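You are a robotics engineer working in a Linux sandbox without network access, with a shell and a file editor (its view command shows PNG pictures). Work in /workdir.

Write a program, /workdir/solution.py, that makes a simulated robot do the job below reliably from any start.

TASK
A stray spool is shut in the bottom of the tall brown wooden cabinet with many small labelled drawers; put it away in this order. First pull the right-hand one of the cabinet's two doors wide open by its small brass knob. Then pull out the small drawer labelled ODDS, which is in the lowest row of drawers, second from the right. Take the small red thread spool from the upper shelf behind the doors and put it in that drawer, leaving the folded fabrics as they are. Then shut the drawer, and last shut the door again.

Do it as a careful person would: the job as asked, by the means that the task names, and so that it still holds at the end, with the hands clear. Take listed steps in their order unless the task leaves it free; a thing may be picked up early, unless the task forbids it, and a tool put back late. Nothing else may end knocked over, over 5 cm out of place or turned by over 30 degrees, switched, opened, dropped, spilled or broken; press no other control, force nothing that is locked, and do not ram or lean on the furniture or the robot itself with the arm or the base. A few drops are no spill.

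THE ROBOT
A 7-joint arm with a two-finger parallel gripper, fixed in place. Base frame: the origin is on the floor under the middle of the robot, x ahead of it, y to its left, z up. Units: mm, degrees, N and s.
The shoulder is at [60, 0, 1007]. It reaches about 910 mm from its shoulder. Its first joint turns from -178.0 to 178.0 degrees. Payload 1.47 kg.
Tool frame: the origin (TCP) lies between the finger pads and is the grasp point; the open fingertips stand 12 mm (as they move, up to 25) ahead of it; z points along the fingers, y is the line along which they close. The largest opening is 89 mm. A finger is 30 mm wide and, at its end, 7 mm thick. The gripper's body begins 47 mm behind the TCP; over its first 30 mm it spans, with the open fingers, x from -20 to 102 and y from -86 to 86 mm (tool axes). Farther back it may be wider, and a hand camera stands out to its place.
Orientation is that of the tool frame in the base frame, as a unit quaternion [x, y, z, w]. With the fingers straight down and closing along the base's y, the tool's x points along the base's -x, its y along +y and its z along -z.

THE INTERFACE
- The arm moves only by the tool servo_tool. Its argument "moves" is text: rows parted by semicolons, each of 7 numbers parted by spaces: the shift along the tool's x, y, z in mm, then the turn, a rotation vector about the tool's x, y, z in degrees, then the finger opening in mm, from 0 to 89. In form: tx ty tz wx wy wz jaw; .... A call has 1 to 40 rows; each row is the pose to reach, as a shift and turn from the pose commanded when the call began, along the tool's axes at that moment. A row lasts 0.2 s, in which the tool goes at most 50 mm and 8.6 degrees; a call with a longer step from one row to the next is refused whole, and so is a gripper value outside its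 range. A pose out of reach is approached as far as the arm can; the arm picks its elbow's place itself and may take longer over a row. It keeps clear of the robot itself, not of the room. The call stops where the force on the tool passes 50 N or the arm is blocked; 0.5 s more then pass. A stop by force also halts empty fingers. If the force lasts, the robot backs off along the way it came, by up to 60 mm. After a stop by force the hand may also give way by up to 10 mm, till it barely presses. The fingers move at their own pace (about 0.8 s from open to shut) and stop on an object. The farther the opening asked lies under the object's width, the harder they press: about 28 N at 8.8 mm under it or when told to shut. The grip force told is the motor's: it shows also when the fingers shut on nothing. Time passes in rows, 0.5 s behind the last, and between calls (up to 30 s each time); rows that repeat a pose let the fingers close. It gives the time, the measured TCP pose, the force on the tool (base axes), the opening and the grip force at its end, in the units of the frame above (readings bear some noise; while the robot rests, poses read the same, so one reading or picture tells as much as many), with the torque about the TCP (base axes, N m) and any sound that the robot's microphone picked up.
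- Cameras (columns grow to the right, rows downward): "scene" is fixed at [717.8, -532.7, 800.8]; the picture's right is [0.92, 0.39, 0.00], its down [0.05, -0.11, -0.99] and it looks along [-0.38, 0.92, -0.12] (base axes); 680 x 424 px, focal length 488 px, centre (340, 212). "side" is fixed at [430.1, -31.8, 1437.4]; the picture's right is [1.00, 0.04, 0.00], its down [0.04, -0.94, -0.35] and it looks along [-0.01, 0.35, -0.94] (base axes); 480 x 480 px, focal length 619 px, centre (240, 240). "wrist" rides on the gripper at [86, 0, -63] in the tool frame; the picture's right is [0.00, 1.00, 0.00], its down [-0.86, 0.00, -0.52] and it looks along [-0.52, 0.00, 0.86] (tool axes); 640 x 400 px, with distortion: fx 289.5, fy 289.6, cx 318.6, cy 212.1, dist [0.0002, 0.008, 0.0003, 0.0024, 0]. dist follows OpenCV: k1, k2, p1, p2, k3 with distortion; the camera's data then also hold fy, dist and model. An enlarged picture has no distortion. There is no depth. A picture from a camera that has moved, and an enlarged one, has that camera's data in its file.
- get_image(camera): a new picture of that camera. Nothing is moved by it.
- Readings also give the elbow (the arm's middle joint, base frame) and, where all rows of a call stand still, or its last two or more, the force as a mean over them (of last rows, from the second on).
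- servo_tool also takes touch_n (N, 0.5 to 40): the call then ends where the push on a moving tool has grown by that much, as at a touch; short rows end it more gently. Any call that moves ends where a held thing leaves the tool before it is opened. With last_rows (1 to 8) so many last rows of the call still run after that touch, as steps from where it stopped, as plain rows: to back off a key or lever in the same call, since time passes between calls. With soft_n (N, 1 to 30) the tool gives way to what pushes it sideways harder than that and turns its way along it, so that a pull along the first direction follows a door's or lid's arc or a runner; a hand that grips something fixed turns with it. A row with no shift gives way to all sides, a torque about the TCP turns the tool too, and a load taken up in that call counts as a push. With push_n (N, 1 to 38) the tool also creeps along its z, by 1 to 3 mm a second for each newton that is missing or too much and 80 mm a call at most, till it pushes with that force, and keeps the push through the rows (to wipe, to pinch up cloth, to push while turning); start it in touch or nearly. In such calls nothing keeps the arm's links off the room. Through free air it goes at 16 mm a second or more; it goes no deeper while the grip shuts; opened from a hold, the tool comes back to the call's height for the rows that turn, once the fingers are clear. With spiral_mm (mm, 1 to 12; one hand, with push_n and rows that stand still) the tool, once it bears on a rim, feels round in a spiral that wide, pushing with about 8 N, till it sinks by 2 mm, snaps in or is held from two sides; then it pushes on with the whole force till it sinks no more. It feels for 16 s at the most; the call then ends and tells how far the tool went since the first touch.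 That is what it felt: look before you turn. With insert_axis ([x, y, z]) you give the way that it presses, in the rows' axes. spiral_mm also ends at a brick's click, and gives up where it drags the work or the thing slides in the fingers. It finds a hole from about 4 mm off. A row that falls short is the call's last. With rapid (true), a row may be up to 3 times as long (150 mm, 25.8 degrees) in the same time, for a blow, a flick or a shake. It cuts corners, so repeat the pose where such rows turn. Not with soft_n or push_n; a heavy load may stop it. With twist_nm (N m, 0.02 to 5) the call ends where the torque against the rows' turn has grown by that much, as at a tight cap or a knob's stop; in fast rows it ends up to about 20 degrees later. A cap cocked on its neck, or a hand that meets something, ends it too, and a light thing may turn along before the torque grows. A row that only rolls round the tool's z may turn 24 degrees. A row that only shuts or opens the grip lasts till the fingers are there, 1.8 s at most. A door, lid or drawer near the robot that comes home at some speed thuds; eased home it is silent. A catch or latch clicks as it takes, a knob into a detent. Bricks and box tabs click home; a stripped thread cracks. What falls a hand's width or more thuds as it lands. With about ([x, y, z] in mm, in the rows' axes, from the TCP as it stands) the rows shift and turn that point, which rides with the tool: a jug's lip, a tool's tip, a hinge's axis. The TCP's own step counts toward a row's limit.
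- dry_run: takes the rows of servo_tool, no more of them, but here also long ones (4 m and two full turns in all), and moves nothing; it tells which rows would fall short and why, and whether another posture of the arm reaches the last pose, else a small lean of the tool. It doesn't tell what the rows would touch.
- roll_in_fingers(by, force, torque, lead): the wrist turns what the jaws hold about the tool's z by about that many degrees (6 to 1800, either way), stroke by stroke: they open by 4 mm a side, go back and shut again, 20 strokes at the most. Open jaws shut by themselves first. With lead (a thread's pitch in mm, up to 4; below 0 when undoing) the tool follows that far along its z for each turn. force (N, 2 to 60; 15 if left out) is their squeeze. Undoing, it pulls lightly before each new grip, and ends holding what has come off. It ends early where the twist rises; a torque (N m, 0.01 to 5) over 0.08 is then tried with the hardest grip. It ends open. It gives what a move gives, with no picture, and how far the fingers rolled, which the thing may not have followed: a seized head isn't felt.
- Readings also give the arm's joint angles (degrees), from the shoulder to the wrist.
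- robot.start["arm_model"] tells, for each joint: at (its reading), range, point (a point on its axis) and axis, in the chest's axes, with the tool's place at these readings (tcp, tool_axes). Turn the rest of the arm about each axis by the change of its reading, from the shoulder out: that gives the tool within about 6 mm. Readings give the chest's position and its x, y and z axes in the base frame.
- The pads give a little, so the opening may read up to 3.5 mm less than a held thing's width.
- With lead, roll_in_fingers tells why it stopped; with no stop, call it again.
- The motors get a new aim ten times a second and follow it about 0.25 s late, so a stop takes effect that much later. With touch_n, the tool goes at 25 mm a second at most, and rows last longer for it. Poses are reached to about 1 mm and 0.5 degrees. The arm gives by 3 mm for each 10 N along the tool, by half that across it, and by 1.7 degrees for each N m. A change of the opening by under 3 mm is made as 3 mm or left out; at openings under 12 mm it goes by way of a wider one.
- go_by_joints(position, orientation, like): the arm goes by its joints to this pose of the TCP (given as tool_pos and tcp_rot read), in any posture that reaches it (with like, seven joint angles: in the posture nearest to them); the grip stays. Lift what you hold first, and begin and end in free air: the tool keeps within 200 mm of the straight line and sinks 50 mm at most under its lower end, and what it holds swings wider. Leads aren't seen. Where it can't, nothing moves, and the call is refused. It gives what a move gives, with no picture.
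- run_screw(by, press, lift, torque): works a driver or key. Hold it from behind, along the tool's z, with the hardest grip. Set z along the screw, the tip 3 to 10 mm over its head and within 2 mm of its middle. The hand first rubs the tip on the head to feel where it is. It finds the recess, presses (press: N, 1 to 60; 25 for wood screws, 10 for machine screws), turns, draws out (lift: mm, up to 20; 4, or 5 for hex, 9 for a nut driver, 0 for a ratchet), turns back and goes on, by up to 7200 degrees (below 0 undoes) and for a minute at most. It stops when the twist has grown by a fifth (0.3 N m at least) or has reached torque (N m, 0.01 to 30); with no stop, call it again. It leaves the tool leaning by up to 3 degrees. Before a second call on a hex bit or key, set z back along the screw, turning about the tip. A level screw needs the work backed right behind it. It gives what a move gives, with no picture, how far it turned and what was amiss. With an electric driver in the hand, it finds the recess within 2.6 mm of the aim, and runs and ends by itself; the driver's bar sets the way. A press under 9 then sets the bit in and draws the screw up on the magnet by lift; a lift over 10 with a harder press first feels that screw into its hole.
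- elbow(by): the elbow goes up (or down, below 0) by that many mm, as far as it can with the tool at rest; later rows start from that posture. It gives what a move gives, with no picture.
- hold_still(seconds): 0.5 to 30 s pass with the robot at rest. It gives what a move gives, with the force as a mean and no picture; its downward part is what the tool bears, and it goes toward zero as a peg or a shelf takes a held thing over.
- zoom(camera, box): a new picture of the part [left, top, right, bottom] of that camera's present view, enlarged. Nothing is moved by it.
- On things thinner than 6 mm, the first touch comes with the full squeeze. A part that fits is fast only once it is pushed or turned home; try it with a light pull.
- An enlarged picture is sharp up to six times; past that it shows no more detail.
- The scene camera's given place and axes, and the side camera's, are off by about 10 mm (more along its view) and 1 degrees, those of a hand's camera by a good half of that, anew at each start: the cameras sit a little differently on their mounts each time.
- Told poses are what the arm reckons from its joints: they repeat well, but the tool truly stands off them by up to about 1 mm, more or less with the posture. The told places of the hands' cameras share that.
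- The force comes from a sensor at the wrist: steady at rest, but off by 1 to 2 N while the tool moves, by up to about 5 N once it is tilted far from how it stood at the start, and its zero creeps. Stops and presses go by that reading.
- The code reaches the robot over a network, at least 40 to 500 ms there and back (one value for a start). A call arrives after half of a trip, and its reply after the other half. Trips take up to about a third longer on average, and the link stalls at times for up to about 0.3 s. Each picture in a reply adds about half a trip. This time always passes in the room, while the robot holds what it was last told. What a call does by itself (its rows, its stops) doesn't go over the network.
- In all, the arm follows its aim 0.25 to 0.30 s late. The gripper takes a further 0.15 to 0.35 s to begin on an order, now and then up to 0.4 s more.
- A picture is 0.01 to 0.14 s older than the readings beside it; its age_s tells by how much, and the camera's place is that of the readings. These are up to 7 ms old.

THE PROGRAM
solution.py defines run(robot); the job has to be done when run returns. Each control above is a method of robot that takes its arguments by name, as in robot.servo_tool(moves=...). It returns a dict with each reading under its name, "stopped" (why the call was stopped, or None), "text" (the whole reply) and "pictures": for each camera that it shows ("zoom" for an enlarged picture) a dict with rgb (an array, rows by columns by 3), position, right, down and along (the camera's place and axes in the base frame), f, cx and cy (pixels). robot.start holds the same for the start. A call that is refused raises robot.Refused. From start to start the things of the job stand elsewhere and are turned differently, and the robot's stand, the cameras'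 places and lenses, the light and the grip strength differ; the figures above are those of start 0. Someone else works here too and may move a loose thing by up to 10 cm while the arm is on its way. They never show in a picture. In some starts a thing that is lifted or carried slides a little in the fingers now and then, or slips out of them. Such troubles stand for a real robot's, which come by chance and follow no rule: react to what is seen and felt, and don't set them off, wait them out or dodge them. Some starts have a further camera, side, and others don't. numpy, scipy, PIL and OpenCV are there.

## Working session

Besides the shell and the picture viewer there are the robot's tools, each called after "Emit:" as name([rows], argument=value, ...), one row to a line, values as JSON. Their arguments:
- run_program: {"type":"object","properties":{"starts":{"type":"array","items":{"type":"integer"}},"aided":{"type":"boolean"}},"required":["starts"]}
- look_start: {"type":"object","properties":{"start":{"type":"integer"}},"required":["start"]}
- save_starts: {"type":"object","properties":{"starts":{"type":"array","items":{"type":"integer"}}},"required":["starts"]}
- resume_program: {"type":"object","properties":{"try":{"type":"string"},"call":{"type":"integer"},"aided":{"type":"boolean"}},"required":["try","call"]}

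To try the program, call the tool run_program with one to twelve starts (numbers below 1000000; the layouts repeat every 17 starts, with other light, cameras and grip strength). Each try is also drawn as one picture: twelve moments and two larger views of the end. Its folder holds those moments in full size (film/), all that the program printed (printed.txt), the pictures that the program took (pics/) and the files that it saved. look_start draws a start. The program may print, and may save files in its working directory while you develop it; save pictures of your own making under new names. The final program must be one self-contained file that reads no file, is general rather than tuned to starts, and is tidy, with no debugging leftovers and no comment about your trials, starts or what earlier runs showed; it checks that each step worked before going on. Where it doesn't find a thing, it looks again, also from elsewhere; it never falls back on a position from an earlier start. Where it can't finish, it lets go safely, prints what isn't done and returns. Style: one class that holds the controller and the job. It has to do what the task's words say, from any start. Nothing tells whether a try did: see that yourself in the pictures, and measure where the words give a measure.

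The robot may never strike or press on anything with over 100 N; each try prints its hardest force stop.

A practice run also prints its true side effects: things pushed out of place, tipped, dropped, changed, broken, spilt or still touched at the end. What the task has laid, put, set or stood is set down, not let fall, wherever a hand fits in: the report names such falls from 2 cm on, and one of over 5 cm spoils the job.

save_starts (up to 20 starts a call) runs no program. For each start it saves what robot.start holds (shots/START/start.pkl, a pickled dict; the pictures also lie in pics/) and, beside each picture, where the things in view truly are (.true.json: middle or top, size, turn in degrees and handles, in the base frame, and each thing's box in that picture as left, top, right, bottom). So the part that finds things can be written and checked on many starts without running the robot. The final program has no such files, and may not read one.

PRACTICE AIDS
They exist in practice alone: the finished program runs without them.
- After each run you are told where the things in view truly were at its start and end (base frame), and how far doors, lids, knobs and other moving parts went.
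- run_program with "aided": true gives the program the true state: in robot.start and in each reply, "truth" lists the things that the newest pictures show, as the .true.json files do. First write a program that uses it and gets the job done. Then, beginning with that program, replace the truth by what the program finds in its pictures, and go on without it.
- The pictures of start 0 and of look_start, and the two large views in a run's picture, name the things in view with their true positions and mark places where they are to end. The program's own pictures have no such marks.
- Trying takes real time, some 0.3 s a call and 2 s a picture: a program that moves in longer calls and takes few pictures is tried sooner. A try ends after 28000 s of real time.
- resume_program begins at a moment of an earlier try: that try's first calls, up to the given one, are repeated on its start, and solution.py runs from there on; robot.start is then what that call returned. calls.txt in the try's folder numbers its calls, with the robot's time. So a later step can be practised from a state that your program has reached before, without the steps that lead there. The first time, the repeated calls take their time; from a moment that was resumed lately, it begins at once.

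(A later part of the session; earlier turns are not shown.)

```bash
cd /workdir && cat mk.sh && wc -l dev/*.py && cat dev/head.py && cat dev/motion.py
```

```text
#!/bin/sh
cd /workdir; cat dev/head.py dev/motion.py dev/sight.py dev/job.py > solution.py
[ "$1" = clean ] || cat dev/trace.py >> solution.py
   24 dev/e1.py
    9 dev/e2.py
   40 dev/e3.py
   16 dev/e4.py
   24 dev/e5.py
   21 dev/fake.py
  153 dev/head.py
  288 dev/job.py
   37 dev/kin.py
   52 dev/lib.py
  267 dev/motion.py
  233 dev/sight.py
   42 dev/trace.py
   14 dev/util.py
 1220 total
"""Put the red spool from the cabinet's cupboard into the drawer ODDS.

Cabinet frame: u runs to the right along the front, d into the cabinet, z up;
the origin is on the floor under the middle of the front. Poses are 4 x 4
matrices in the base frame. Units are mm, degrees and N.
"""
from contextlib import suppress
from itertools import product

import cv2
import numpy as np
from scipy.ndimage import map_coordinates
from scipy.optimize import least_squares
from scipy.spatial.transform import Rotation

# The cabinet's build, in its own frame.
HINGE = np.array([299.0, 0.0, 0.0])
DOOR_KNOB = np.array([40.0, -24.0, 550.0])
DRAWER_KNOB = np.array([120.0, -20.0, 727.3])
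DRAWER_PITCH = 120.0
COLUMNS = DRAWER_PITCH * np.arange(-2, 3)
ROWS = 761.0 + 85.1 * np.arange(6)
LABELS = np.array([(u, 0.0, z) for z in ROWS for u in COLUMNS])
LABEL_HALF = np.array([40.5, 8.5])
SHELF_TOP = 380.0
SHELF_EDGE = 18.0
FABRIC_TOP = 413.0
DRAWER_FLOOR = 709.0
DRAWER_RIM = 763.0
DOOR_WIDE = 96.0
DRAWER_OUT = 138.0

KNOB_WIDTHS = (15.0, 28.0)
TRAVEL = {"door": 100.0, "drawer": 144.0}
TOLERANCE = {"door": 2.0, "drawer": 7.0}

SPOOL_RADIUS = 15.0
SPOOL_HALF = 22.0
SPOOL_WIDTHS = (22.0, 48.0)
SPOOL_LIKENESS = 0.6

# Holds on the standing spool: the height aimed at over its middle, and how far past that the fingertips go.
HOLDS = [(8, 11), (10, 9), (14, 7), (18, 4), (6, 0), (9, 0), (11.5, 0), (14, 0)]
FIRM_BITE = 13.0

ELBOW_STRAIGHT = 22.9
LONGEST_HOP = 15.0

# Obstacles as boxes (low corner, high corner).
CARCASS = [((-320, 0, 692), (320, 400, 1800)), ((-320, 0, 0), (0, 400, 692)),
           ((299, 0, 0), (320, 400, 692)), ((0, SHELF_EDGE, 0), (299, 400, SHELF_TOP)),
           ((50, 74, 0), (215, 400, 414)), ((-52, -36, 538), (-28, 0, 562)),
           ((108, -24, 801), (132, 0, 1800))]
CARCASS += [((u - 12, -24, 716), (u + 12, 0, 1800)) for u in (-240, -120, 0, 240)]
DOOR = [((0, 0, 65), (299, 18, 692)), ((28, -36, 538), (52, 0, 562))]
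DRAWER = [((61, 0, 699), (179, 11, 779)), ((61, 0, 699), (179, 160, DRAWER_FLOOR)),
          ((61, 0, 699), (72, 160, 764)), ((168, 0, 699), (179, 160, 764)),
          ((108, -24, 716), (132, 0, 739))]
STAND = [((-210, -130, 675), (165, 260, 742)), ((-85, -85, 0), (85, 85, 680)),
         ((12, -48, 740), (108, 48, 1000)), ((-170, 175, 740), (-90, 255, 1700))]

# The arm as balls (link, x, y, z from the shoulder with all joints at zero, radius).
ARM = [(1, 0, 0, 0, 62), (2, 0, 0, 110, 55), (2, 0, 0, 190, 52),
       (3, 52, 0, 293, 56), (3, 52, 35, 293, 52), (3, 20, 20, 235, 52),
       (4, 52, -60, 293, 54), (4, 10, -60, 350, 54), (4, -20, -45, 378, 52),
       (4, -25, 0, 393, 50), (4, -25, 0, 453, 46),
       (5, -25, -10, 513, 44), (5, -25, -45, 570, 44), (5, -25, -60, 635, 46),
       (6, -25, 14, 635, 48), (6, -63, 0, 635, 48), (6, -101, 0, 632, 48),
       (6, -101, 0, 683, 43), (6, -101, 0, 723, 43)]
# The gripper's body and camera as balls (x, y, z in the tool frame, radius).
HAND = [(0, 14, -122, 38), (0, -14, -122, 38), (0, 24, -88, 30), (0, -24, -88, 30),
        (-38, 0, -106, 21), (-38, 0, -92, 21), (91, 0, -73, 23), (68, 0, -95, 10), (50, 0, -108, 10)]
HAND += [(x, y, -59, 14) for x in (-11, 11) for y in (-37, -12, 12, 37)]


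class Unfinished(Exception):
    """A step could not be done."""


def pose_of(position, axes):
    pose = np.eye(4)
    pose[:3, :3], pose[:3, 3] = axes, position
    return pose


def turn_z(degrees):
    return Rotation.from_euler("z", degrees, degrees=True).as_matrix()


def shifted(pose, x=0.0, y=0.0, z=0.0):
    """The pose moved along its own axes."""
    return pose @ pose_of((x, y, z), np.eye(3))


def raised(pose, height):
    return pose_of((0, 0, height), np.eye(3)) @ pose


def drawn_back(pose, distance):
    """The tool pose drawn back between the fingers' planes, rising by 25 degrees at the most."""
    flatter = max(np.arcsin(-pose[2, 2]) - np.radians(25), 0)
    return shifted(pose, x=distance * np.sin(flatter), z=-distance * np.cos(flatter))


def carry(pose, points):
    """Points given in the pose's frame, in the frame that the pose is given in."""
    return np.asarray(points, float) @ pose[:3, :3].T + pose[:3, 3]


def stages_along(postures):
    """The straight joint moves between the postures, cut into hops."""
    return [stage for first, second in zip(postures, postures[1:])
            for stage in np.linspace(first, second, 2 + int(np.abs(second - first).max() / LONGEST_HOP))[1:]]


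def box_gap(points, boxes):
    """Signed distance from each point to the nearest of the boxes."""
    gap = np.full(points.shape[:-1], np.inf)
    for low, high in boxes:
        x, y, z = (np.abs(points[..., i] - (low[i] + high[i]) / 2) - (high[i] - low[i]) / 2 for i in range(3))
        deepest = np.maximum(np.maximum(x, y), z)
        outside = np.sqrt(np.maximum(x, 0) ** 2 + np.maximum(y, 0) ** 2 + np.maximum(z, 0) ** 2)
        gap = np.minimum(gap, outside + np.minimum(deepest, 0))
    return gap


def fingertip(opening):
    """How far the fingertips stand ahead of the TCP; they swing on 55 mm links."""
    return np.sqrt(55.0 ** 2 - (opening / 2 - 9) ** 2) - 30.0


def band_edges(profile):
    """Where a profile first rises through, and last falls through, the middle of its range."""
    above = profile - (np.percentile(profile, 60) + min(profile[:3].mean(), profile[-3:].mean())) / 2
    inside = np.nonzero(above[1:-1] > 0)[0] + 1
    if not len(inside):
        return np.zeros(2)
    first, last = inside[0], inside[-1]
    return np.array([first - above[first] / max(above[first] - above[first - 1], above[first]),
                     last + above[last] / max(above[last] - above[last + 1], above[last])])


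def unit(vectors):
    return vectors / (np.linalg.norm(vectors, axis=-1, keepdims=True) + 1e-9)


def spool_colours(rgb):
    """How red and how pale each pixel is, from 0 to 1."""
    red, green, blue = cv2.GaussianBlur(rgb, (0, 0), 0.7).transpose(2, 0, 1) + 3
    redness = np.clip((0.52 - green / red) / 0.17, 0, 1) * np.clip((blue / green - 0.5) / 0.2, 0, 1)
    paleness = np.clip((green / red - 0.62) / 0.2, 0, 1) * np.clip((green / np.median(green) - 1.0) / 0.7, 0, 1)
    return redness * np.clip((red - 15) / 20, 0, 1), paleness


class SpoolJob:
    """The arm's controller and the job that it does."""

    def __init__(self, robot):
        self.robot = robot
        self.reading = robot.start
        self.aim = self.tool()
        self.jaw = float(robot.start["gripper_width"])
        self.random = np.random.default_rng(0)
        self.read_arm_model(robot.start)
        self.cabinet = np.eye(4)
        self.mount = np.zeros(6)
        self.state = {"door": 0.0, "drawer": 0.0}
        self.route_gap = 70.0
        self.holding = None

    # ------------------------------------------------------------ kinematics

    def read_arm_model(self, start):
        model = start["arm_model"]
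        chest = pose_of(start["chest position"], np.array(start["chest axes"]).T)
        self.limits = np.array(model["range"], float)
        self.zero = np.array(model["at"], float)
        self.pivots = carry(chest, model["point"])
        self.axes = np.array(model["axis"]) @ chest[:3, :3].T
        self.axes /= np.linalg.norm(self.axes, axis=1, keepdims=True)
        self.twists = np.zeros((7, 4, 4))
        for twist, pivot, axis in zip(self.twists, self.pivots, self.axes):
            twist[:3, :3] = np.cross(np.eye(3), axis)
            twist[:3, 3] = np.cross(pivot, axis)
        self.flange = chest @ pose_of(model["tcp"], Rotation.from_matrix(np.array(model["tool_axes"]).T).as_matrix())
        upright = self.links(np.zeros((1, 7)))[0]
        self.arm_balls = np.array([carry(np.linalg.inv(upright[link - 1]), self.pivots[0] + (x, y, z))
                                   for link, x, y, z, _ in ARM])

    def links(self, postures):
        """For each posture, how each of the seven links has moved from the model's posture."""
        angles = np.radians(postures - self.zero)[:, :, None, None]
        moves = np.eye(4) + np.sin(angles) * self.twists + (1 - np.cos(angles)) * (self.twists @ self.twists)
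        for i in range(1, 7):
            moves[:, i] = moves[:, i - 1] @ moves[:, i]
        return moves

    def tool_at(self, postures):
        return self.links(np.atleast_2d(postures))[:, 6] @ self.flange

    def track(self, postures, goals, rounds):
        """Bring postures to tool poses by least joint motion, as the servo does; also gives the misses."""
        for _ in range(rounds + 1):
            links = self.links(postures)
            tool = links[:, 6] @ self.flange
            turn = Rotation.from_matrix(goals[:, :3, :3] @ tool[:, :3, :3].transpose(0, 2, 1)).as_rotvec()
            error = np.hstack([(goals[:, :3, 3] - tool[:, :3, 3]) / 300, turn])
            axes = np.einsum("njab,jb->nja", links[..., :3, :3], self.axes)
            pivots = np.einsum("njab,jb->nja", links[..., :3, :3], self.pivots) + links[..., :3, 3]
            rates = np.concatenate([np.cross(axes, tool[:, None, :3, 3] - pivots) / 300, axes], axis=2)
            gram = rates.transpose(0, 2, 1) @ rates + 4e-4 * np.eye(6)
            step = np.degrees(rates @ np.linalg.solve(gram, error[..., None]))[..., 0]
            postures = postures + step / np.maximum(1, np.abs(step).max(axis=1, keepdims=True) / 20)
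        return postures, 300 * np.linalg.norm(error, axis=1)

    def clearance(self, postures, jaw, state=None, fingers=True):
        """The least gap between the arm and the cabinet, the stand or itself, for each posture."""
        state = state or self.state
        door, drawer = np.radians(state["door"]), state["drawer"]
        half, tip = jaw / 2, fingertip(jaw)
        hand = HAND + [(0, side * (half + out), tip - back, 11) for side in (-1, 1) for out, back in ((39, 72), (23, 59))]
        if fingers:
            hand += [(0, side * (half + 8), tip - 46, 13) for side in (-1, 1)]
            hand += [(x, side * (half + 5), tip - back, 8) for x in (-8, 8) for side in (-1, 1) for back in (7, 25)]
            hand += [(0, 0, 17, 27)] * (self.holding is not None)
        hand = np.array(hand, float)
        link = np.array([ball[0] for ball in ARM] + [7] * len(hand))
        radii = np.r_[[ball[4] for ball in ARM], hand[:, 3]]
        rest = np.vstack([self.arm_balls, carry(self.flange, hand[:, :3])])
        links = self.links(postures)
        centres = np.concatenate([rest[link == i + 1] @ links[:, i, :3, :3].transpose(0, 2, 1) + links[:, None, i, :3, 3]
                                  for i in range(7)], axis=1)
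        local = carry(np.linalg.inv(self.cabinet), centres)
        u, d, z = local[..., 0], local[..., 1], local[..., 2]
        on_door = np.stack([HINGE[0] + (u - HINGE[0]) * np.cos(door) + d * np.sin(door),
                            d * np.cos(door) - (u - HINGE[0]) * np.sin(door), z], axis=-1)
        gaps = np.minimum(box_gap(local, CARCASS), box_gap(on_door, DOOR))
        gaps = np.minimum(gaps, box_gap(np.stack([u, d + drawer, z], axis=-1), DRAWER))
        outer = link > 2
        gaps[:, outer] = np.minimum(gaps[:, outer], box_gap(centres[:, outer], STAND))
        near, far = np.nonzero((link[None] - link[:, None] >= 3) & (link[None] >= 5) & (radii[None] > 20))
        between = np.linalg.norm(centres[:, near] - centres[:, far], axis=2) - radii[near] - radii[far]
        return np.minimum((gaps - radii).min(axis=1), between.min(axis=1))

    def joint_room(self, postures):
        """Degrees left to the nearest joint limit."""
        return np.minimum(postures - self.limits[:, 0], self.limits[:, 1] - postures).min(axis=-1)

    # -------------------------------------------------------------- planning

    def place(self, point, heading, pitch, roll):
        """A tool pose at a point of the cabinet frame.

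        Heading 0 points into the cabinet, pitch tips the fingers down, and
        roll 0 has the camera above them.
        """
        level = np.array([[0.0, 1.0, 0.0], [0.0, 0.0, 1.0], [1.0, 0.0, 0.0]])
        tilt = Rotation.from_euler("x", -pitch, degrees=True).as_matrix()
        return self.cabinet @ pose_of(point, turn_z(heading) @ tilt @ level @ turn_z(roll))

    def rate_paths(self, postures, paths, jaw, states=None):
        """Follow tool paths from given postures in thought; gives each one's merit, -inf where it can't be done."""
        gap, room, bend, miss = (np.full(len(postures), 1e3) for _ in range(4))
        for k in range(paths.shape[1]):
            postures, off = self.track(postures, paths[:, k], 5)
            gap = np.minimum(gap, self.clearance(postures, jaw, states and states[k], fingers=False))
            room = np.minimum(room, self.joint_room(postures))
            bend = np.minimum(bend, postures[:, 3] - ELBOW_STRAIGHT)
            miss = np.minimum(miss, -off)
        merit = np.minimum(gap, 30) + np.minimum(room, 20) + 0.5 * np.minimum(bend, 30)
        merit -= 3 * np.maximum(12 - gap, 0) + 3 * np.maximum(8 - room, 0)
        return np.where((gap > 2) & (room > 0.5) & (bend > 2) & (miss > -1.5), merit, -np.inf)

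    def rank_ways(self, paths, jaw, states=None, costs=None):
        """Pairs (index of a tool path, posture to begin it in), the best first."""
        paths = np.array(paths)
        here = self.posture()
        index = np.arange(max(600, 10 * len(paths))) % len(paths)
        bearing = np.degrees(np.arctan2(*(paths[index, 0, :2, 3] - self.pivots[0, :2]).T[::-1]))
        seeds = self.random.uniform((-50, 10, -70, 50, -170, -60, -170), (50, 90, 70, 150, 170, 90, 170), (len(index), 7))
        seeds[:, 0] += bearing
        seeds[:len(paths)] = here
        postures, miss = self.track(seeds, paths[index, 0], 30)
        middle = self.limits.mean(axis=1)
        postures = (postures - middle + 180) % 360 + middle - 180
        keep = (miss < 1) & (self.joint_room(postures) > 0.5) & (postures[:, 1] > -45) & (np.abs(postures[:, 2]) < 110)
        index, postures = index[keep], postures[keep]
        if not len(index):
            return []
        merit = self.rate_paths(postures, paths[index], jaw, states)
        merit -= 0.06 * np.linalg.norm(postures - here, axis=1) + (0 if costs is None else np.array(costs)[index])
        merit -= 2 * np.maximum(15 - self.clearance(postures, jaw), 0)
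        return [(index[i], postures[i]) for i in np.argsort(-merit) if np.isfinite(merit[i])]

    def route(self, goal, jaw):
        """Postures from here to the goal, with straight joint moves clear of everything between them; or None."""
        start = self.posture()
        ends = self.clearance(np.array([start, goal]), jaw)

        def along(vias, count):
            knots = np.concatenate([np.tile(start, (len(vias), 1, 1)), vias, np.tile(goal, (len(vias), 1, 1))], axis=1)
            share = np.linspace(0, 1, count)[:, None]
            postures = (knots[:, :-1, None] * (1 - share) + knots[:, 1:, None] * share).reshape(len(vias), -1, 7)
            gaps = self.clearance(postures.reshape(-1, 7), jaw).reshape(len(vias), -1)
            wanted = np.minimum(ends[0] + 0.4 * np.abs(postures - start).max(axis=2),
                                ends[1] + 0.4 * np.abs(postures - goal).max(axis=2))
            lack = np.maximum(np.minimum(wanted, self.route_gap) - gaps, 0)
            return knots, lack, (gaps - np.minimum(wanted - 3, 18)).min(axis=1)

        knots, lack, _ = along(np.zeros((1, 0, 7)), 60)
        if lack.max() < 3:
            return knots[0]
        for count in (1, 2, 3, 2, 3):
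            mean = np.linspace(start, goal, count + 2)[1:-1]
            spread = np.tile([25.0, 20, 25, 20, 25, 25, 25], (count, 1))
            best = mean
            for _ in range(10):
                vias = mean + spread * self.random.normal(size=(100, count, 7))
                vias[0] = best
                vias = np.clip(vias, self.limits[:, 0] + 8, self.limits[:, 1] - 8)
                knots, lack, _ = along(vias, 24 // (count + 1) + 3)
                length = np.linalg.norm(np.diff(knots, axis=1) * (1, 1, 1, 1, 0.6, 0.6, 0.6), axis=2).sum(axis=1)
                elite = vias[np.argsort(lack.max(axis=1) + 2 * lack.mean(axis=1) + 0.08 * length)[:12]]
                best, mean, spread = elite[0], elite.mean(axis=0), 0.35 * spread + 0.7 * elite.std(axis=0)
            knots, _, spare = along(best[None], 50)
            if spare[0] > 0:
                return knots[0]
        return None

    # ---------------------------------------------------------------- moving

    def tool(self):
        return pose_of(self.reading["tool_pos"], Rotation.from_quat(self.reading["tcp_rot"]).as_matrix())

    def posture(self):
        return np.array(self.reading["joint angles"], float)

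    def force(self):
        return np.array(self.reading["ft_force"], float)

    def hop(self, goal):
        """One joint move. It has to be short, or the robot may reach the pose in another posture."""
        tool = self.tool_at(goal)[0]
        try:
            self.reading = self.robot.go_by_joints(position=tool[:3, 3].tolist(), like=goal.tolist(),
                                                   orientation=Rotation.from_matrix(tool[:3, :3]).as_quat().tolist())
        except self.robot.Refused:
            return False
        self.aim = self.tool()
        return not self.reading["stopped"]

    def travel(self, goal, jaw):
        """Go to a posture round the obstacles, planning anew if the arm strays from the planned way."""
        for _ in range(4):
            knots = self.route(goal, jaw)
            if knots is None:
                return False
            for stage in stages_along(knots):
                gaps = self.clearance(np.linspace(self.posture(), stage, 12), jaw)
                if gaps.min() < min(gaps[0], gaps[-1], 18) - 5 or np.abs(stage - self.posture()).max() > 2 * LONGEST_HOP:
                    break
                if not self.hop(stage) or self.lost_spool():
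                    return False
            else:
                return True
        return False

    def begin(self, paths, jaw, states=None, costs=None):
        """Go to the start of the tool path that the arm can follow best; gives that path's index, or None."""
        ways = self.rank_ways(paths, jaw, states, costs)
        for index, posture in ways[:2] + ways[4:40:8]:
            if self.holding is None and self.jaw > jaw:
                self.set_jaw(jaw)
            if self.travel(posture, jaw) and np.isfinite(self.rate_paths(self.posture()[None], np.array([paths[index]]), jaw, states)):
                if self.holding is None:
                    self.set_jaw(jaw)
                return index
            if self.lost_spool():
                break
        return None

    def glide(self, poses, step=30.0, jaw=None, **options):
        """Servo through the poses on straight lines and come to rest; False if the arm was stopped."""
        self.jaw = self.jaw if jaw is None else jaw
        stops, last = [], self.aim
        for pose in poses:
            turn = Rotation.from_matrix(last[:3, :3].T @ pose[:3, :3]).as_rotvec()
            shift = pose[:3, 3] - last[:3, 3]
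            count = max(1, int(np.ceil(max(np.linalg.norm(shift) / step, np.degrees(np.linalg.norm(turn)) / 5))))
            stops += [pose_of(last[:3, 3] + share * shift, last[:3, :3] @ Rotation.from_rotvec(share * turn).as_matrix())
                      for share in np.arange(1, count + 1) / count]
            last = pose
        stops.append(last)
        for first in range(0, len(stops), 40):
            part = stops[first:first + 40]
            rows = [(*move[:3, 3], *Rotation.from_matrix(move[:3, :3]).as_rotvec(degrees=True), self.jaw)
                    for move in np.linalg.inv(self.aim) @ np.array(part)]
            self.reading = self.robot.servo_tool(
                moves="; ".join(" ".join(f"{value:.3f}" for value in row) for row in rows), **options)
            if self.reading["stopped"]:
                self.aim = self.tool()
                return False
            self.aim = part[-1]
        return True

    def set_jaw(self, opening):
        if abs(opening - self.jaw) > 1:
            self.glide([self.aim], jaw=opening)

    def grips(self, widths):
        return widths[0] < self.reading["gripper_width"] < widths[1]

    def lost_spool(self):
        return self.holding is not None and not self.grips(SPOOL_WIDTHS)

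    def close_on(self, widths):
        """Shut the fingers; tells whether they hold something of such a width."""
        self.glide([self.aim] * 2, jaw=0.0)
        return self.grips(widths)
```

```bash
cd /workdir && cat dev/job.py
```

```text
    # --------------------------------------------------------------- the job

    def look_from(self, point, heading, pitch, roll=180):
        """A hand camera view from about this tool pose, or None if the arm can't get there."""
        options = list(product((0, -10, 10), (0, 30, -30), (0, -15, 15)))
        paths = [[self.place(np.add(point, (0, nearer, 0)), heading + turn, pitch + tip, roll)] for tip, nearer, turn in options]
        costs = [0.6 * abs(tip) + 0.25 * abs(nearer) + 0.5 * abs(turn) for tip, nearer, turn in options]
        return None if self.begin(paths, 50.0, costs=costs) is None else self.picture()

    def rough_views(self):
        """Views to look for the cabinet in: each camera's, then the hand camera's from all round the robot."""
        for fresh in (False, True):
            for camera in sorted(self.robot.start["pictures"]):
                yield self.picture(camera) if fresh else self.view_of(self.robot.start["pictures"][camera], camera == "wrist")
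        first = self.posture()[0]
        for bearing in [first] + sorted(range(-160, 161, 40), key=lambda bearing: abs(bearing - first)):
            tucked = np.array([self.posture()[0], -35, 0, 135, 0, 35, 170])
            if all(self.hop(stage) for stage in stages_along([self.posture(), tucked, np.r_[bearing, tucked[1:]]])):
                yield self.picture()

    def find_cabinet(self):
        for view in self.rough_views():
            score, cabinet = self.match_grid(view)
            if score > 5:
                self.cabinet = cabinet
                if self.survey():
                    self.route_gap = 35.0
                    return
        raise Unfinished("the cabinet was not found")

    def survey(self):
        """Measure the cabinet's place with the hand camera; the door knobs tell which column of drawers is which."""
        front = self.look_from((20, -200, 850), 0, 58)
        if front is None:
            return False
        score, cabinet = self.match_grid(front)
        if score > 4:
            columns = np.round((np.linalg.inv(cabinet) @ self.cabinet)[0, 3] / DRAWER_PITCH)
            self.cabinet = shifted(cabinet, x=columns * DRAWER_PITCH)
        if self.fit_cabinet([front])[0] < 2:
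            return False
        pairs = np.array([DOOR_KNOB * (side, 1, 1) + (u, 0, 0) for u in COLUMNS for side in (-1, 1)])
        near = np.array(list(product((-4, 0, 4), (0,), (-6, -3, 0, 3, 6))))
        scores = self.brass_score(front, (pairs[:, None] + near).reshape(-1, 3)).reshape(5, 2, -1).min(axis=1).max(axis=1)
        if scores.max() < 0.02:
            return False
        self.cabinet = shifted(self.cabinet, x=COLUMNS[scores.argmax()])
        views = [front]
        for pose in (((-70, -160, 900), -40, 50), ((150, -160, 900), 40, 50),
                     ((-30, -150, 980), -30, 45), ((110, -150, 980), 30, 45)):
            view = self.look_from(*pose)
            if view is not None:
                self.fit_cabinet(views + [view])
                views += [view] * (len(self.label_middles(view)) >= 3)
                count, scatter = self.fit_cabinet(views)
                sights = np.array([self.eye(view)[:3, 2] for view in views])
                if count >= 12 and scatter < 1.2 and (sights @ sights.T).min() < np.cos(np.radians(50)):
                    return True
        return False

    def knob_grip(self, part, state, pitch):
        centre, heading = self.knob(part, state)
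        return shifted(self.place(centre - (0, 2 * (part == "drawer"), 0), heading, pitch, 180), z=9 - fingertip(22))

    def search_knob(self, part):
        """Look down on the knob's whole way from above and learn how far open the part is."""
        for guess in sorted(np.linspace(0, TRAVEL[part], 4), key=lambda guess: abs(guess - self.state[part])):
            centre, heading = self.knob(part, guess)
            view = self.look_from((*(centre + turn_z(heading) @ (0, -60, 0))[:2], 790 if part == "door" else 860), heading, 72)
            seen = view and self.knob_state(view, part)
            if seen is not None:
                self.state[part] = seen
                return
        raise Unfinished(f"the knob of the {part} was not found")

    def work_knob(self, part, goal):
        """Take the door or the drawer by its knob and bring it to the goal."""
        for _ in range(4):
            states = np.r_[self.state[part], np.linspace(self.state[part], goal, 13), goal]
            backs = np.r_[-55, np.zeros(13), -55]
            pitches = (45, 50, 55, 60, 65) if part == "door" else (35, 45, 55, 60)
            paths = [[shifted(self.knob_grip(part, state, pitch), z=back) for state, back in zip(states, backs)]
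                     for pitch in pitches]
            choice = self.begin(paths, 50.0, [{**self.state, part: state} for state in states])
            if choice is None:
                continue
            seen = self.knob_state(self.picture(), part)
            if seen is None or abs(seen - self.state[part]) > 2 * TOLERANCE[part]:
                self.search_knob(part)
                continue
            moved = self.glide([shifted(paths[choice][1], z=-20)], 15) and self.glide([paths[choice][1]], 4, touch_n=6)
            moved = moved and self.lead_knob(part, goal, pitches[choice])
            self.set_jaw(50.0)
            self.glide([shifted(self.aim, z=-55)], 20)
            seen = self.knob_state(self.picture(), part)
            if not moved or seen is None or abs(seen - goal) > 2 * TOLERANCE[part]:
                self.search_knob(part)
            if abs(self.state[part] - goal) < TOLERANCE[part] and (moved or goal > 0):
                return
        raise Unfinished(f"the {part} could not be moved as wanted")

    def lead_knob(self, part, goal, pitch):
        """Grip the knob and lead it to the goal, giving way to forces across its way; a shut part is pressed home."""
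        tare = self.force()
        if not self.close_on(KNOB_WIDTHS):
            return False
        per_mm = 1.0 if part == "drawer" else np.degrees(1 / np.linalg.norm((DOOR_KNOB - HINGE)[:2]))
        last = goal if goal > 0 else min(16 * per_mm, self.state[part])
        stages = np.linspace(self.state[part], last, 2 + int(abs(last - self.state[part]) / per_mm / 75))
        give = np.zeros(3)

        def grip_at(state):
            return shifted(self.knob_grip(part, state, pitch), *give)

        for first, second in zip(stages, stages[1:]):
            load = self.force() - tare
            for across in (self.aim[:3, 1], np.array([0.0, 0.0, 1.0])):
                if abs(load @ across) > 4:
                    give += 0.15 * (load @ across) * (across @ self.aim[:3, :3])
            states = np.linspace(first, second, 7)
            done = self.glide([grip_at(state) for state in states[1:]])
            self.state[part] = min(states, key=lambda state: np.linalg.norm((grip_at(state) - self.tool())[:3, 3]))
            if not done or not self.grips(KNOB_WIDTHS):
                return False
        if goal > 0:
            return True
        touched = not (self.glide([grip_at(4 * per_mm)], 2, touch_n=8) and self.glide([grip_at(-5 * per_mm)], 0.4, touch_n=5))
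        self.state[part] = 0.0
        return touched and np.linalg.norm((grip_at(0) - self.tool())[:3, 3]) < 4

    def spot_spool(self, view):
        return self.find_spool([view], (16, 16), (284, 200), (SHELF_TOP, FABRIC_TOP))

    def search_shelf(self):
        """Look into the cupboard, from several places if need be; gives the view and the spool."""
        for pose in (((135, -125, 565), 0, 45), ((100, -110, 540), -20, 40), ((170, -110, 540), 20, 40),
                     ((135, -90, 500), 0, 35)):
            view = self.look_from(*pose)
            spool = view and self.spot_spool(view)
            if spool is not None:
                return view, spool
        return None, None

    def spool_grip(self, centre, heading, pitch, hold):
        rise, depth = hold
        return shifted(self.place(np.add(centre, (0, 0, rise)), heading, pitch, 180), z=depth - fingertip(30))

    def spool_grips(self, axis):
        """Ways (heading, pitch, hold) to grip a spool with this axis, and how deep each takes it between the fingers."""
        if axis[2]:
            grips = list(product(range(-45, 46, 10), (23, 30, 37, 44, 50, 56), HOLDS))
            bites = [depth + (SPOOL_HALF - rise) * np.sin(np.radians(pitch)) for _, pitch, (rise, depth) in grips]
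            return zip(*[(grip, bite) for grip, bite in zip(grips, bites) if bite > 5])
        square = (np.degrees(np.arctan2(axis[1], axis[0])) + 45) % 90 - 45
        grips = list(product(square + np.array([0, -10, 10]), (23, 30, 40, 50, 56), ((6, 10), (6, 6))))
        return grips, [depth + 5 for _, _, (_, depth) in grips]

    def take_spool(self, view, spool):
        """Grip the spool and draw it out over the shelf's edge; False if it must be looked for again."""
        centre, axis = spool
        upright = bool(axis[2])
        jaw, half = (56.0, SPOOL_HALF) if upright else (68.0, SPOOL_RADIUS)
        grips, bites = self.spool_grips(axis)
        paths = [[drawn_back(self.spool_grip(centre, *grip), back) for back in (75, 45, 20, 0)] for grip in grips]
        costs = [0.6 * max(48 - pitch, 0) + 0.1 * abs(heading) + 4 * max(18 - bite, 0)
                 for (heading, pitch, _), bite in zip(grips, bites)]
        choice = self.begin(paths, jaw, costs=costs)
        if choice is None:
            return False
        close = self.picture()
        seen = self.spot_spool(close)
        if seen is None or bool(seen[1][2]) != upright or (np.abs(seen[0] - centre) > (4, 8, 1)).any():
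            return False
        centre = (self.find_spool([view, close], centre[:2] - 8, centre[:2] + 8, (centre[2] - half,)) or spool)[0]
        heading, pitch, hold = grips[choice]
        grip, standoff = self.spool_grip(centre, heading, pitch, hold), self.aim
        self.glide([drawn_back(grip, 55), drawn_back(grip, 30)], 15)
        self.glide([grip], 3, touch_n=5)
        if np.linalg.norm((self.tool() - grip)[:3, 3]) < min(bites[choice] - 2, 6) and self.close_on(SPOOL_WIDTHS):
            self.holding = {"grip": self.aim, "pitch": pitch, "hold": hold, "half": half}
            nearer = min(25.0, centre[1] - SHELF_EDGE - SPOOL_RADIUS - 6)
            if bites[choice] < FIRM_BITE and nearer > 6:
                grip = self.spool_grip(centre + turn_z(heading) @ (0, -nearer, 0), heading, pitch, hold)
                self.glide([raised(self.aim, 4), raised(grip, 4)], 4)
                self.glide([raised(grip, -5)], 1, touch_n=3)
            else:
                if self.glide([raised(drawn_back(self.aim, 6), 7)], 5):
                    self.glide([standoff], 15)
                if not self.lost_spool():
                    return True
            self.holding = None
        self.glide([self.aim] * 4, jaw=jaw)
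        self.glide([standoff], 15)
        return False

    def set_spool_down(self):
        """Lower the spool into the drawer till it touches the bottom, and let go."""
        held = self.holding
        spots = list(product((0, -30, 30, -60, 60), (62, 67, 75), (-55, -70, -85)))
        downs = [self.spool_grip((DRAWER_KNOB[0], d, DRAWER_FLOOR + held["half"] + 2), heading, pitch, held["hold"])
                 for heading, pitch, d in spots]
        paths = [[raised(down, height) for height in (100, 60, 30, 0)] for down in downs]
        costs = [2.5 * max(pitch - held["pitch"] - 15, 0) + 0.1 * abs(heading) for heading, pitch, _ in spots]
        width = self.reading["gripper_width"]
        for _ in range(3):
            choice = self.begin(paths, width + 10, costs=costs)
            if choice is not None and self.glide([paths[choice][2]], 15):
                self.glide([raised(downs[choice], -12)], 1.5, touch_n=4)
            if self.lost_spool() or (choice is not None and self.tool()[2, 3] < downs[choice][2, 3] + 22):
                break
            if choice is not None:
                self.glide([paths[choice][0]], 15)
        else:
            raise Unfinished("the spool could not be lowered into the drawer")
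        self.holding = None
        self.glide([self.aim] * 4, jaw=width + 11)
        if choice is not None:
            self.glide([paths[choice][0]], 12)

    def spool_in_drawer(self):
        """Whether red thread shows through the drawer's open top, from the front, either side or above."""
        u, d = np.meshgrid(np.arange(75, 166), np.arange(15 - self.state["drawer"], 0))
        opening = np.stack([u, d, np.full(u.shape, DRAWER_RIM)], axis=-1)
        for pose in (((90, -110, 880), -30, 75), ((150, -110, 880), 30, 75),
                     ((120, -130, 840), 0, 70, 0), ((120, -100, 850), 0, 80)):
            view = self.look_from(*pose)
            if view and (self.sample(view, spool_colours(view["rgb"])[0], opening) > 0.6).sum() > 50:
                return True
        return False

    def move_spool(self):
        for _ in range(8):
            view, spool = self.search_shelf()
            if spool is None:
                if self.spool_in_drawer():
                    return
                raise Unfinished("the spool is neither on the shelf nor in the drawer")
            if self.take_spool(view, spool):
                self.set_spool_down()
                if self.spool_in_drawer():
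                    return
        raise Unfinished("the spool could not be brought to the drawer")

    def stand_clear(self):
        view = self.look_from((20, -200, 850), 0, 58)
        for part in ("drawer", "door"):
            seen = view and self.knob_state(view, part)
            if seen is None or seen > TOLERANCE[part]:
                self.search_knob(part)
                if self.state[part] > TOLERANCE[part]:
                    self.work_knob(part, 0.0)

    def let_go(self):
        """Leave off safely: a held spool goes back where it was taken from, and the hand draws back."""
        if self.holding is not None and self.grips(SPOOL_WIDTHS):
            grip = self.holding["grip"]
            if self.begin([[raised(drawn_back(grip, back), 5) for back in (75, 45, 20, 0)]], 50.0) is None:
                print("The spool stays in the fingers, as there is no safe place within reach.")
                return
            self.glide([raised(grip, 7)], 5, touch_n=5)
            self.glide([raised(self.aim, -12)], 1.5, touch_n=4)
        elif self.jaw > 0:
            return
        self.holding = None
        self.set_jaw(56.0)
        self.glide([drawn_back(self.aim, 60)], 15)

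    def run(self):
        steps = [("find the cabinet", self.find_cabinet),
                 ("open the right-hand door", lambda: self.work_knob("door", DOOR_WIDE)),
                 ("pull out the drawer ODDS", lambda: self.work_knob("drawer", DRAWER_OUT)),
                 ("put the spool in the drawer", self.move_spool),
                 ("shut the drawer", lambda: self.work_knob("drawer", 0.0)),
                 ("shut the door", lambda: self.work_knob("door", 0.0)),
                 ("stand clear and check that both are shut", self.stand_clear)]
        for number, (_, step) in enumerate(steps):
            try:
                step()
            except (Unfinished, self.robot.Refused) as reason:
                print(f"Stopped, as {reason}. Not done: {'; '.join(name for name, _ in steps[number:])}.")
                with suppress(self.robot.Refused):
                    self.let_go()
                return
        print("The spool is in the drawer ODDS; the drawer and the door are shut.")


def run(robot):
    SpoolJob(robot).run()
```

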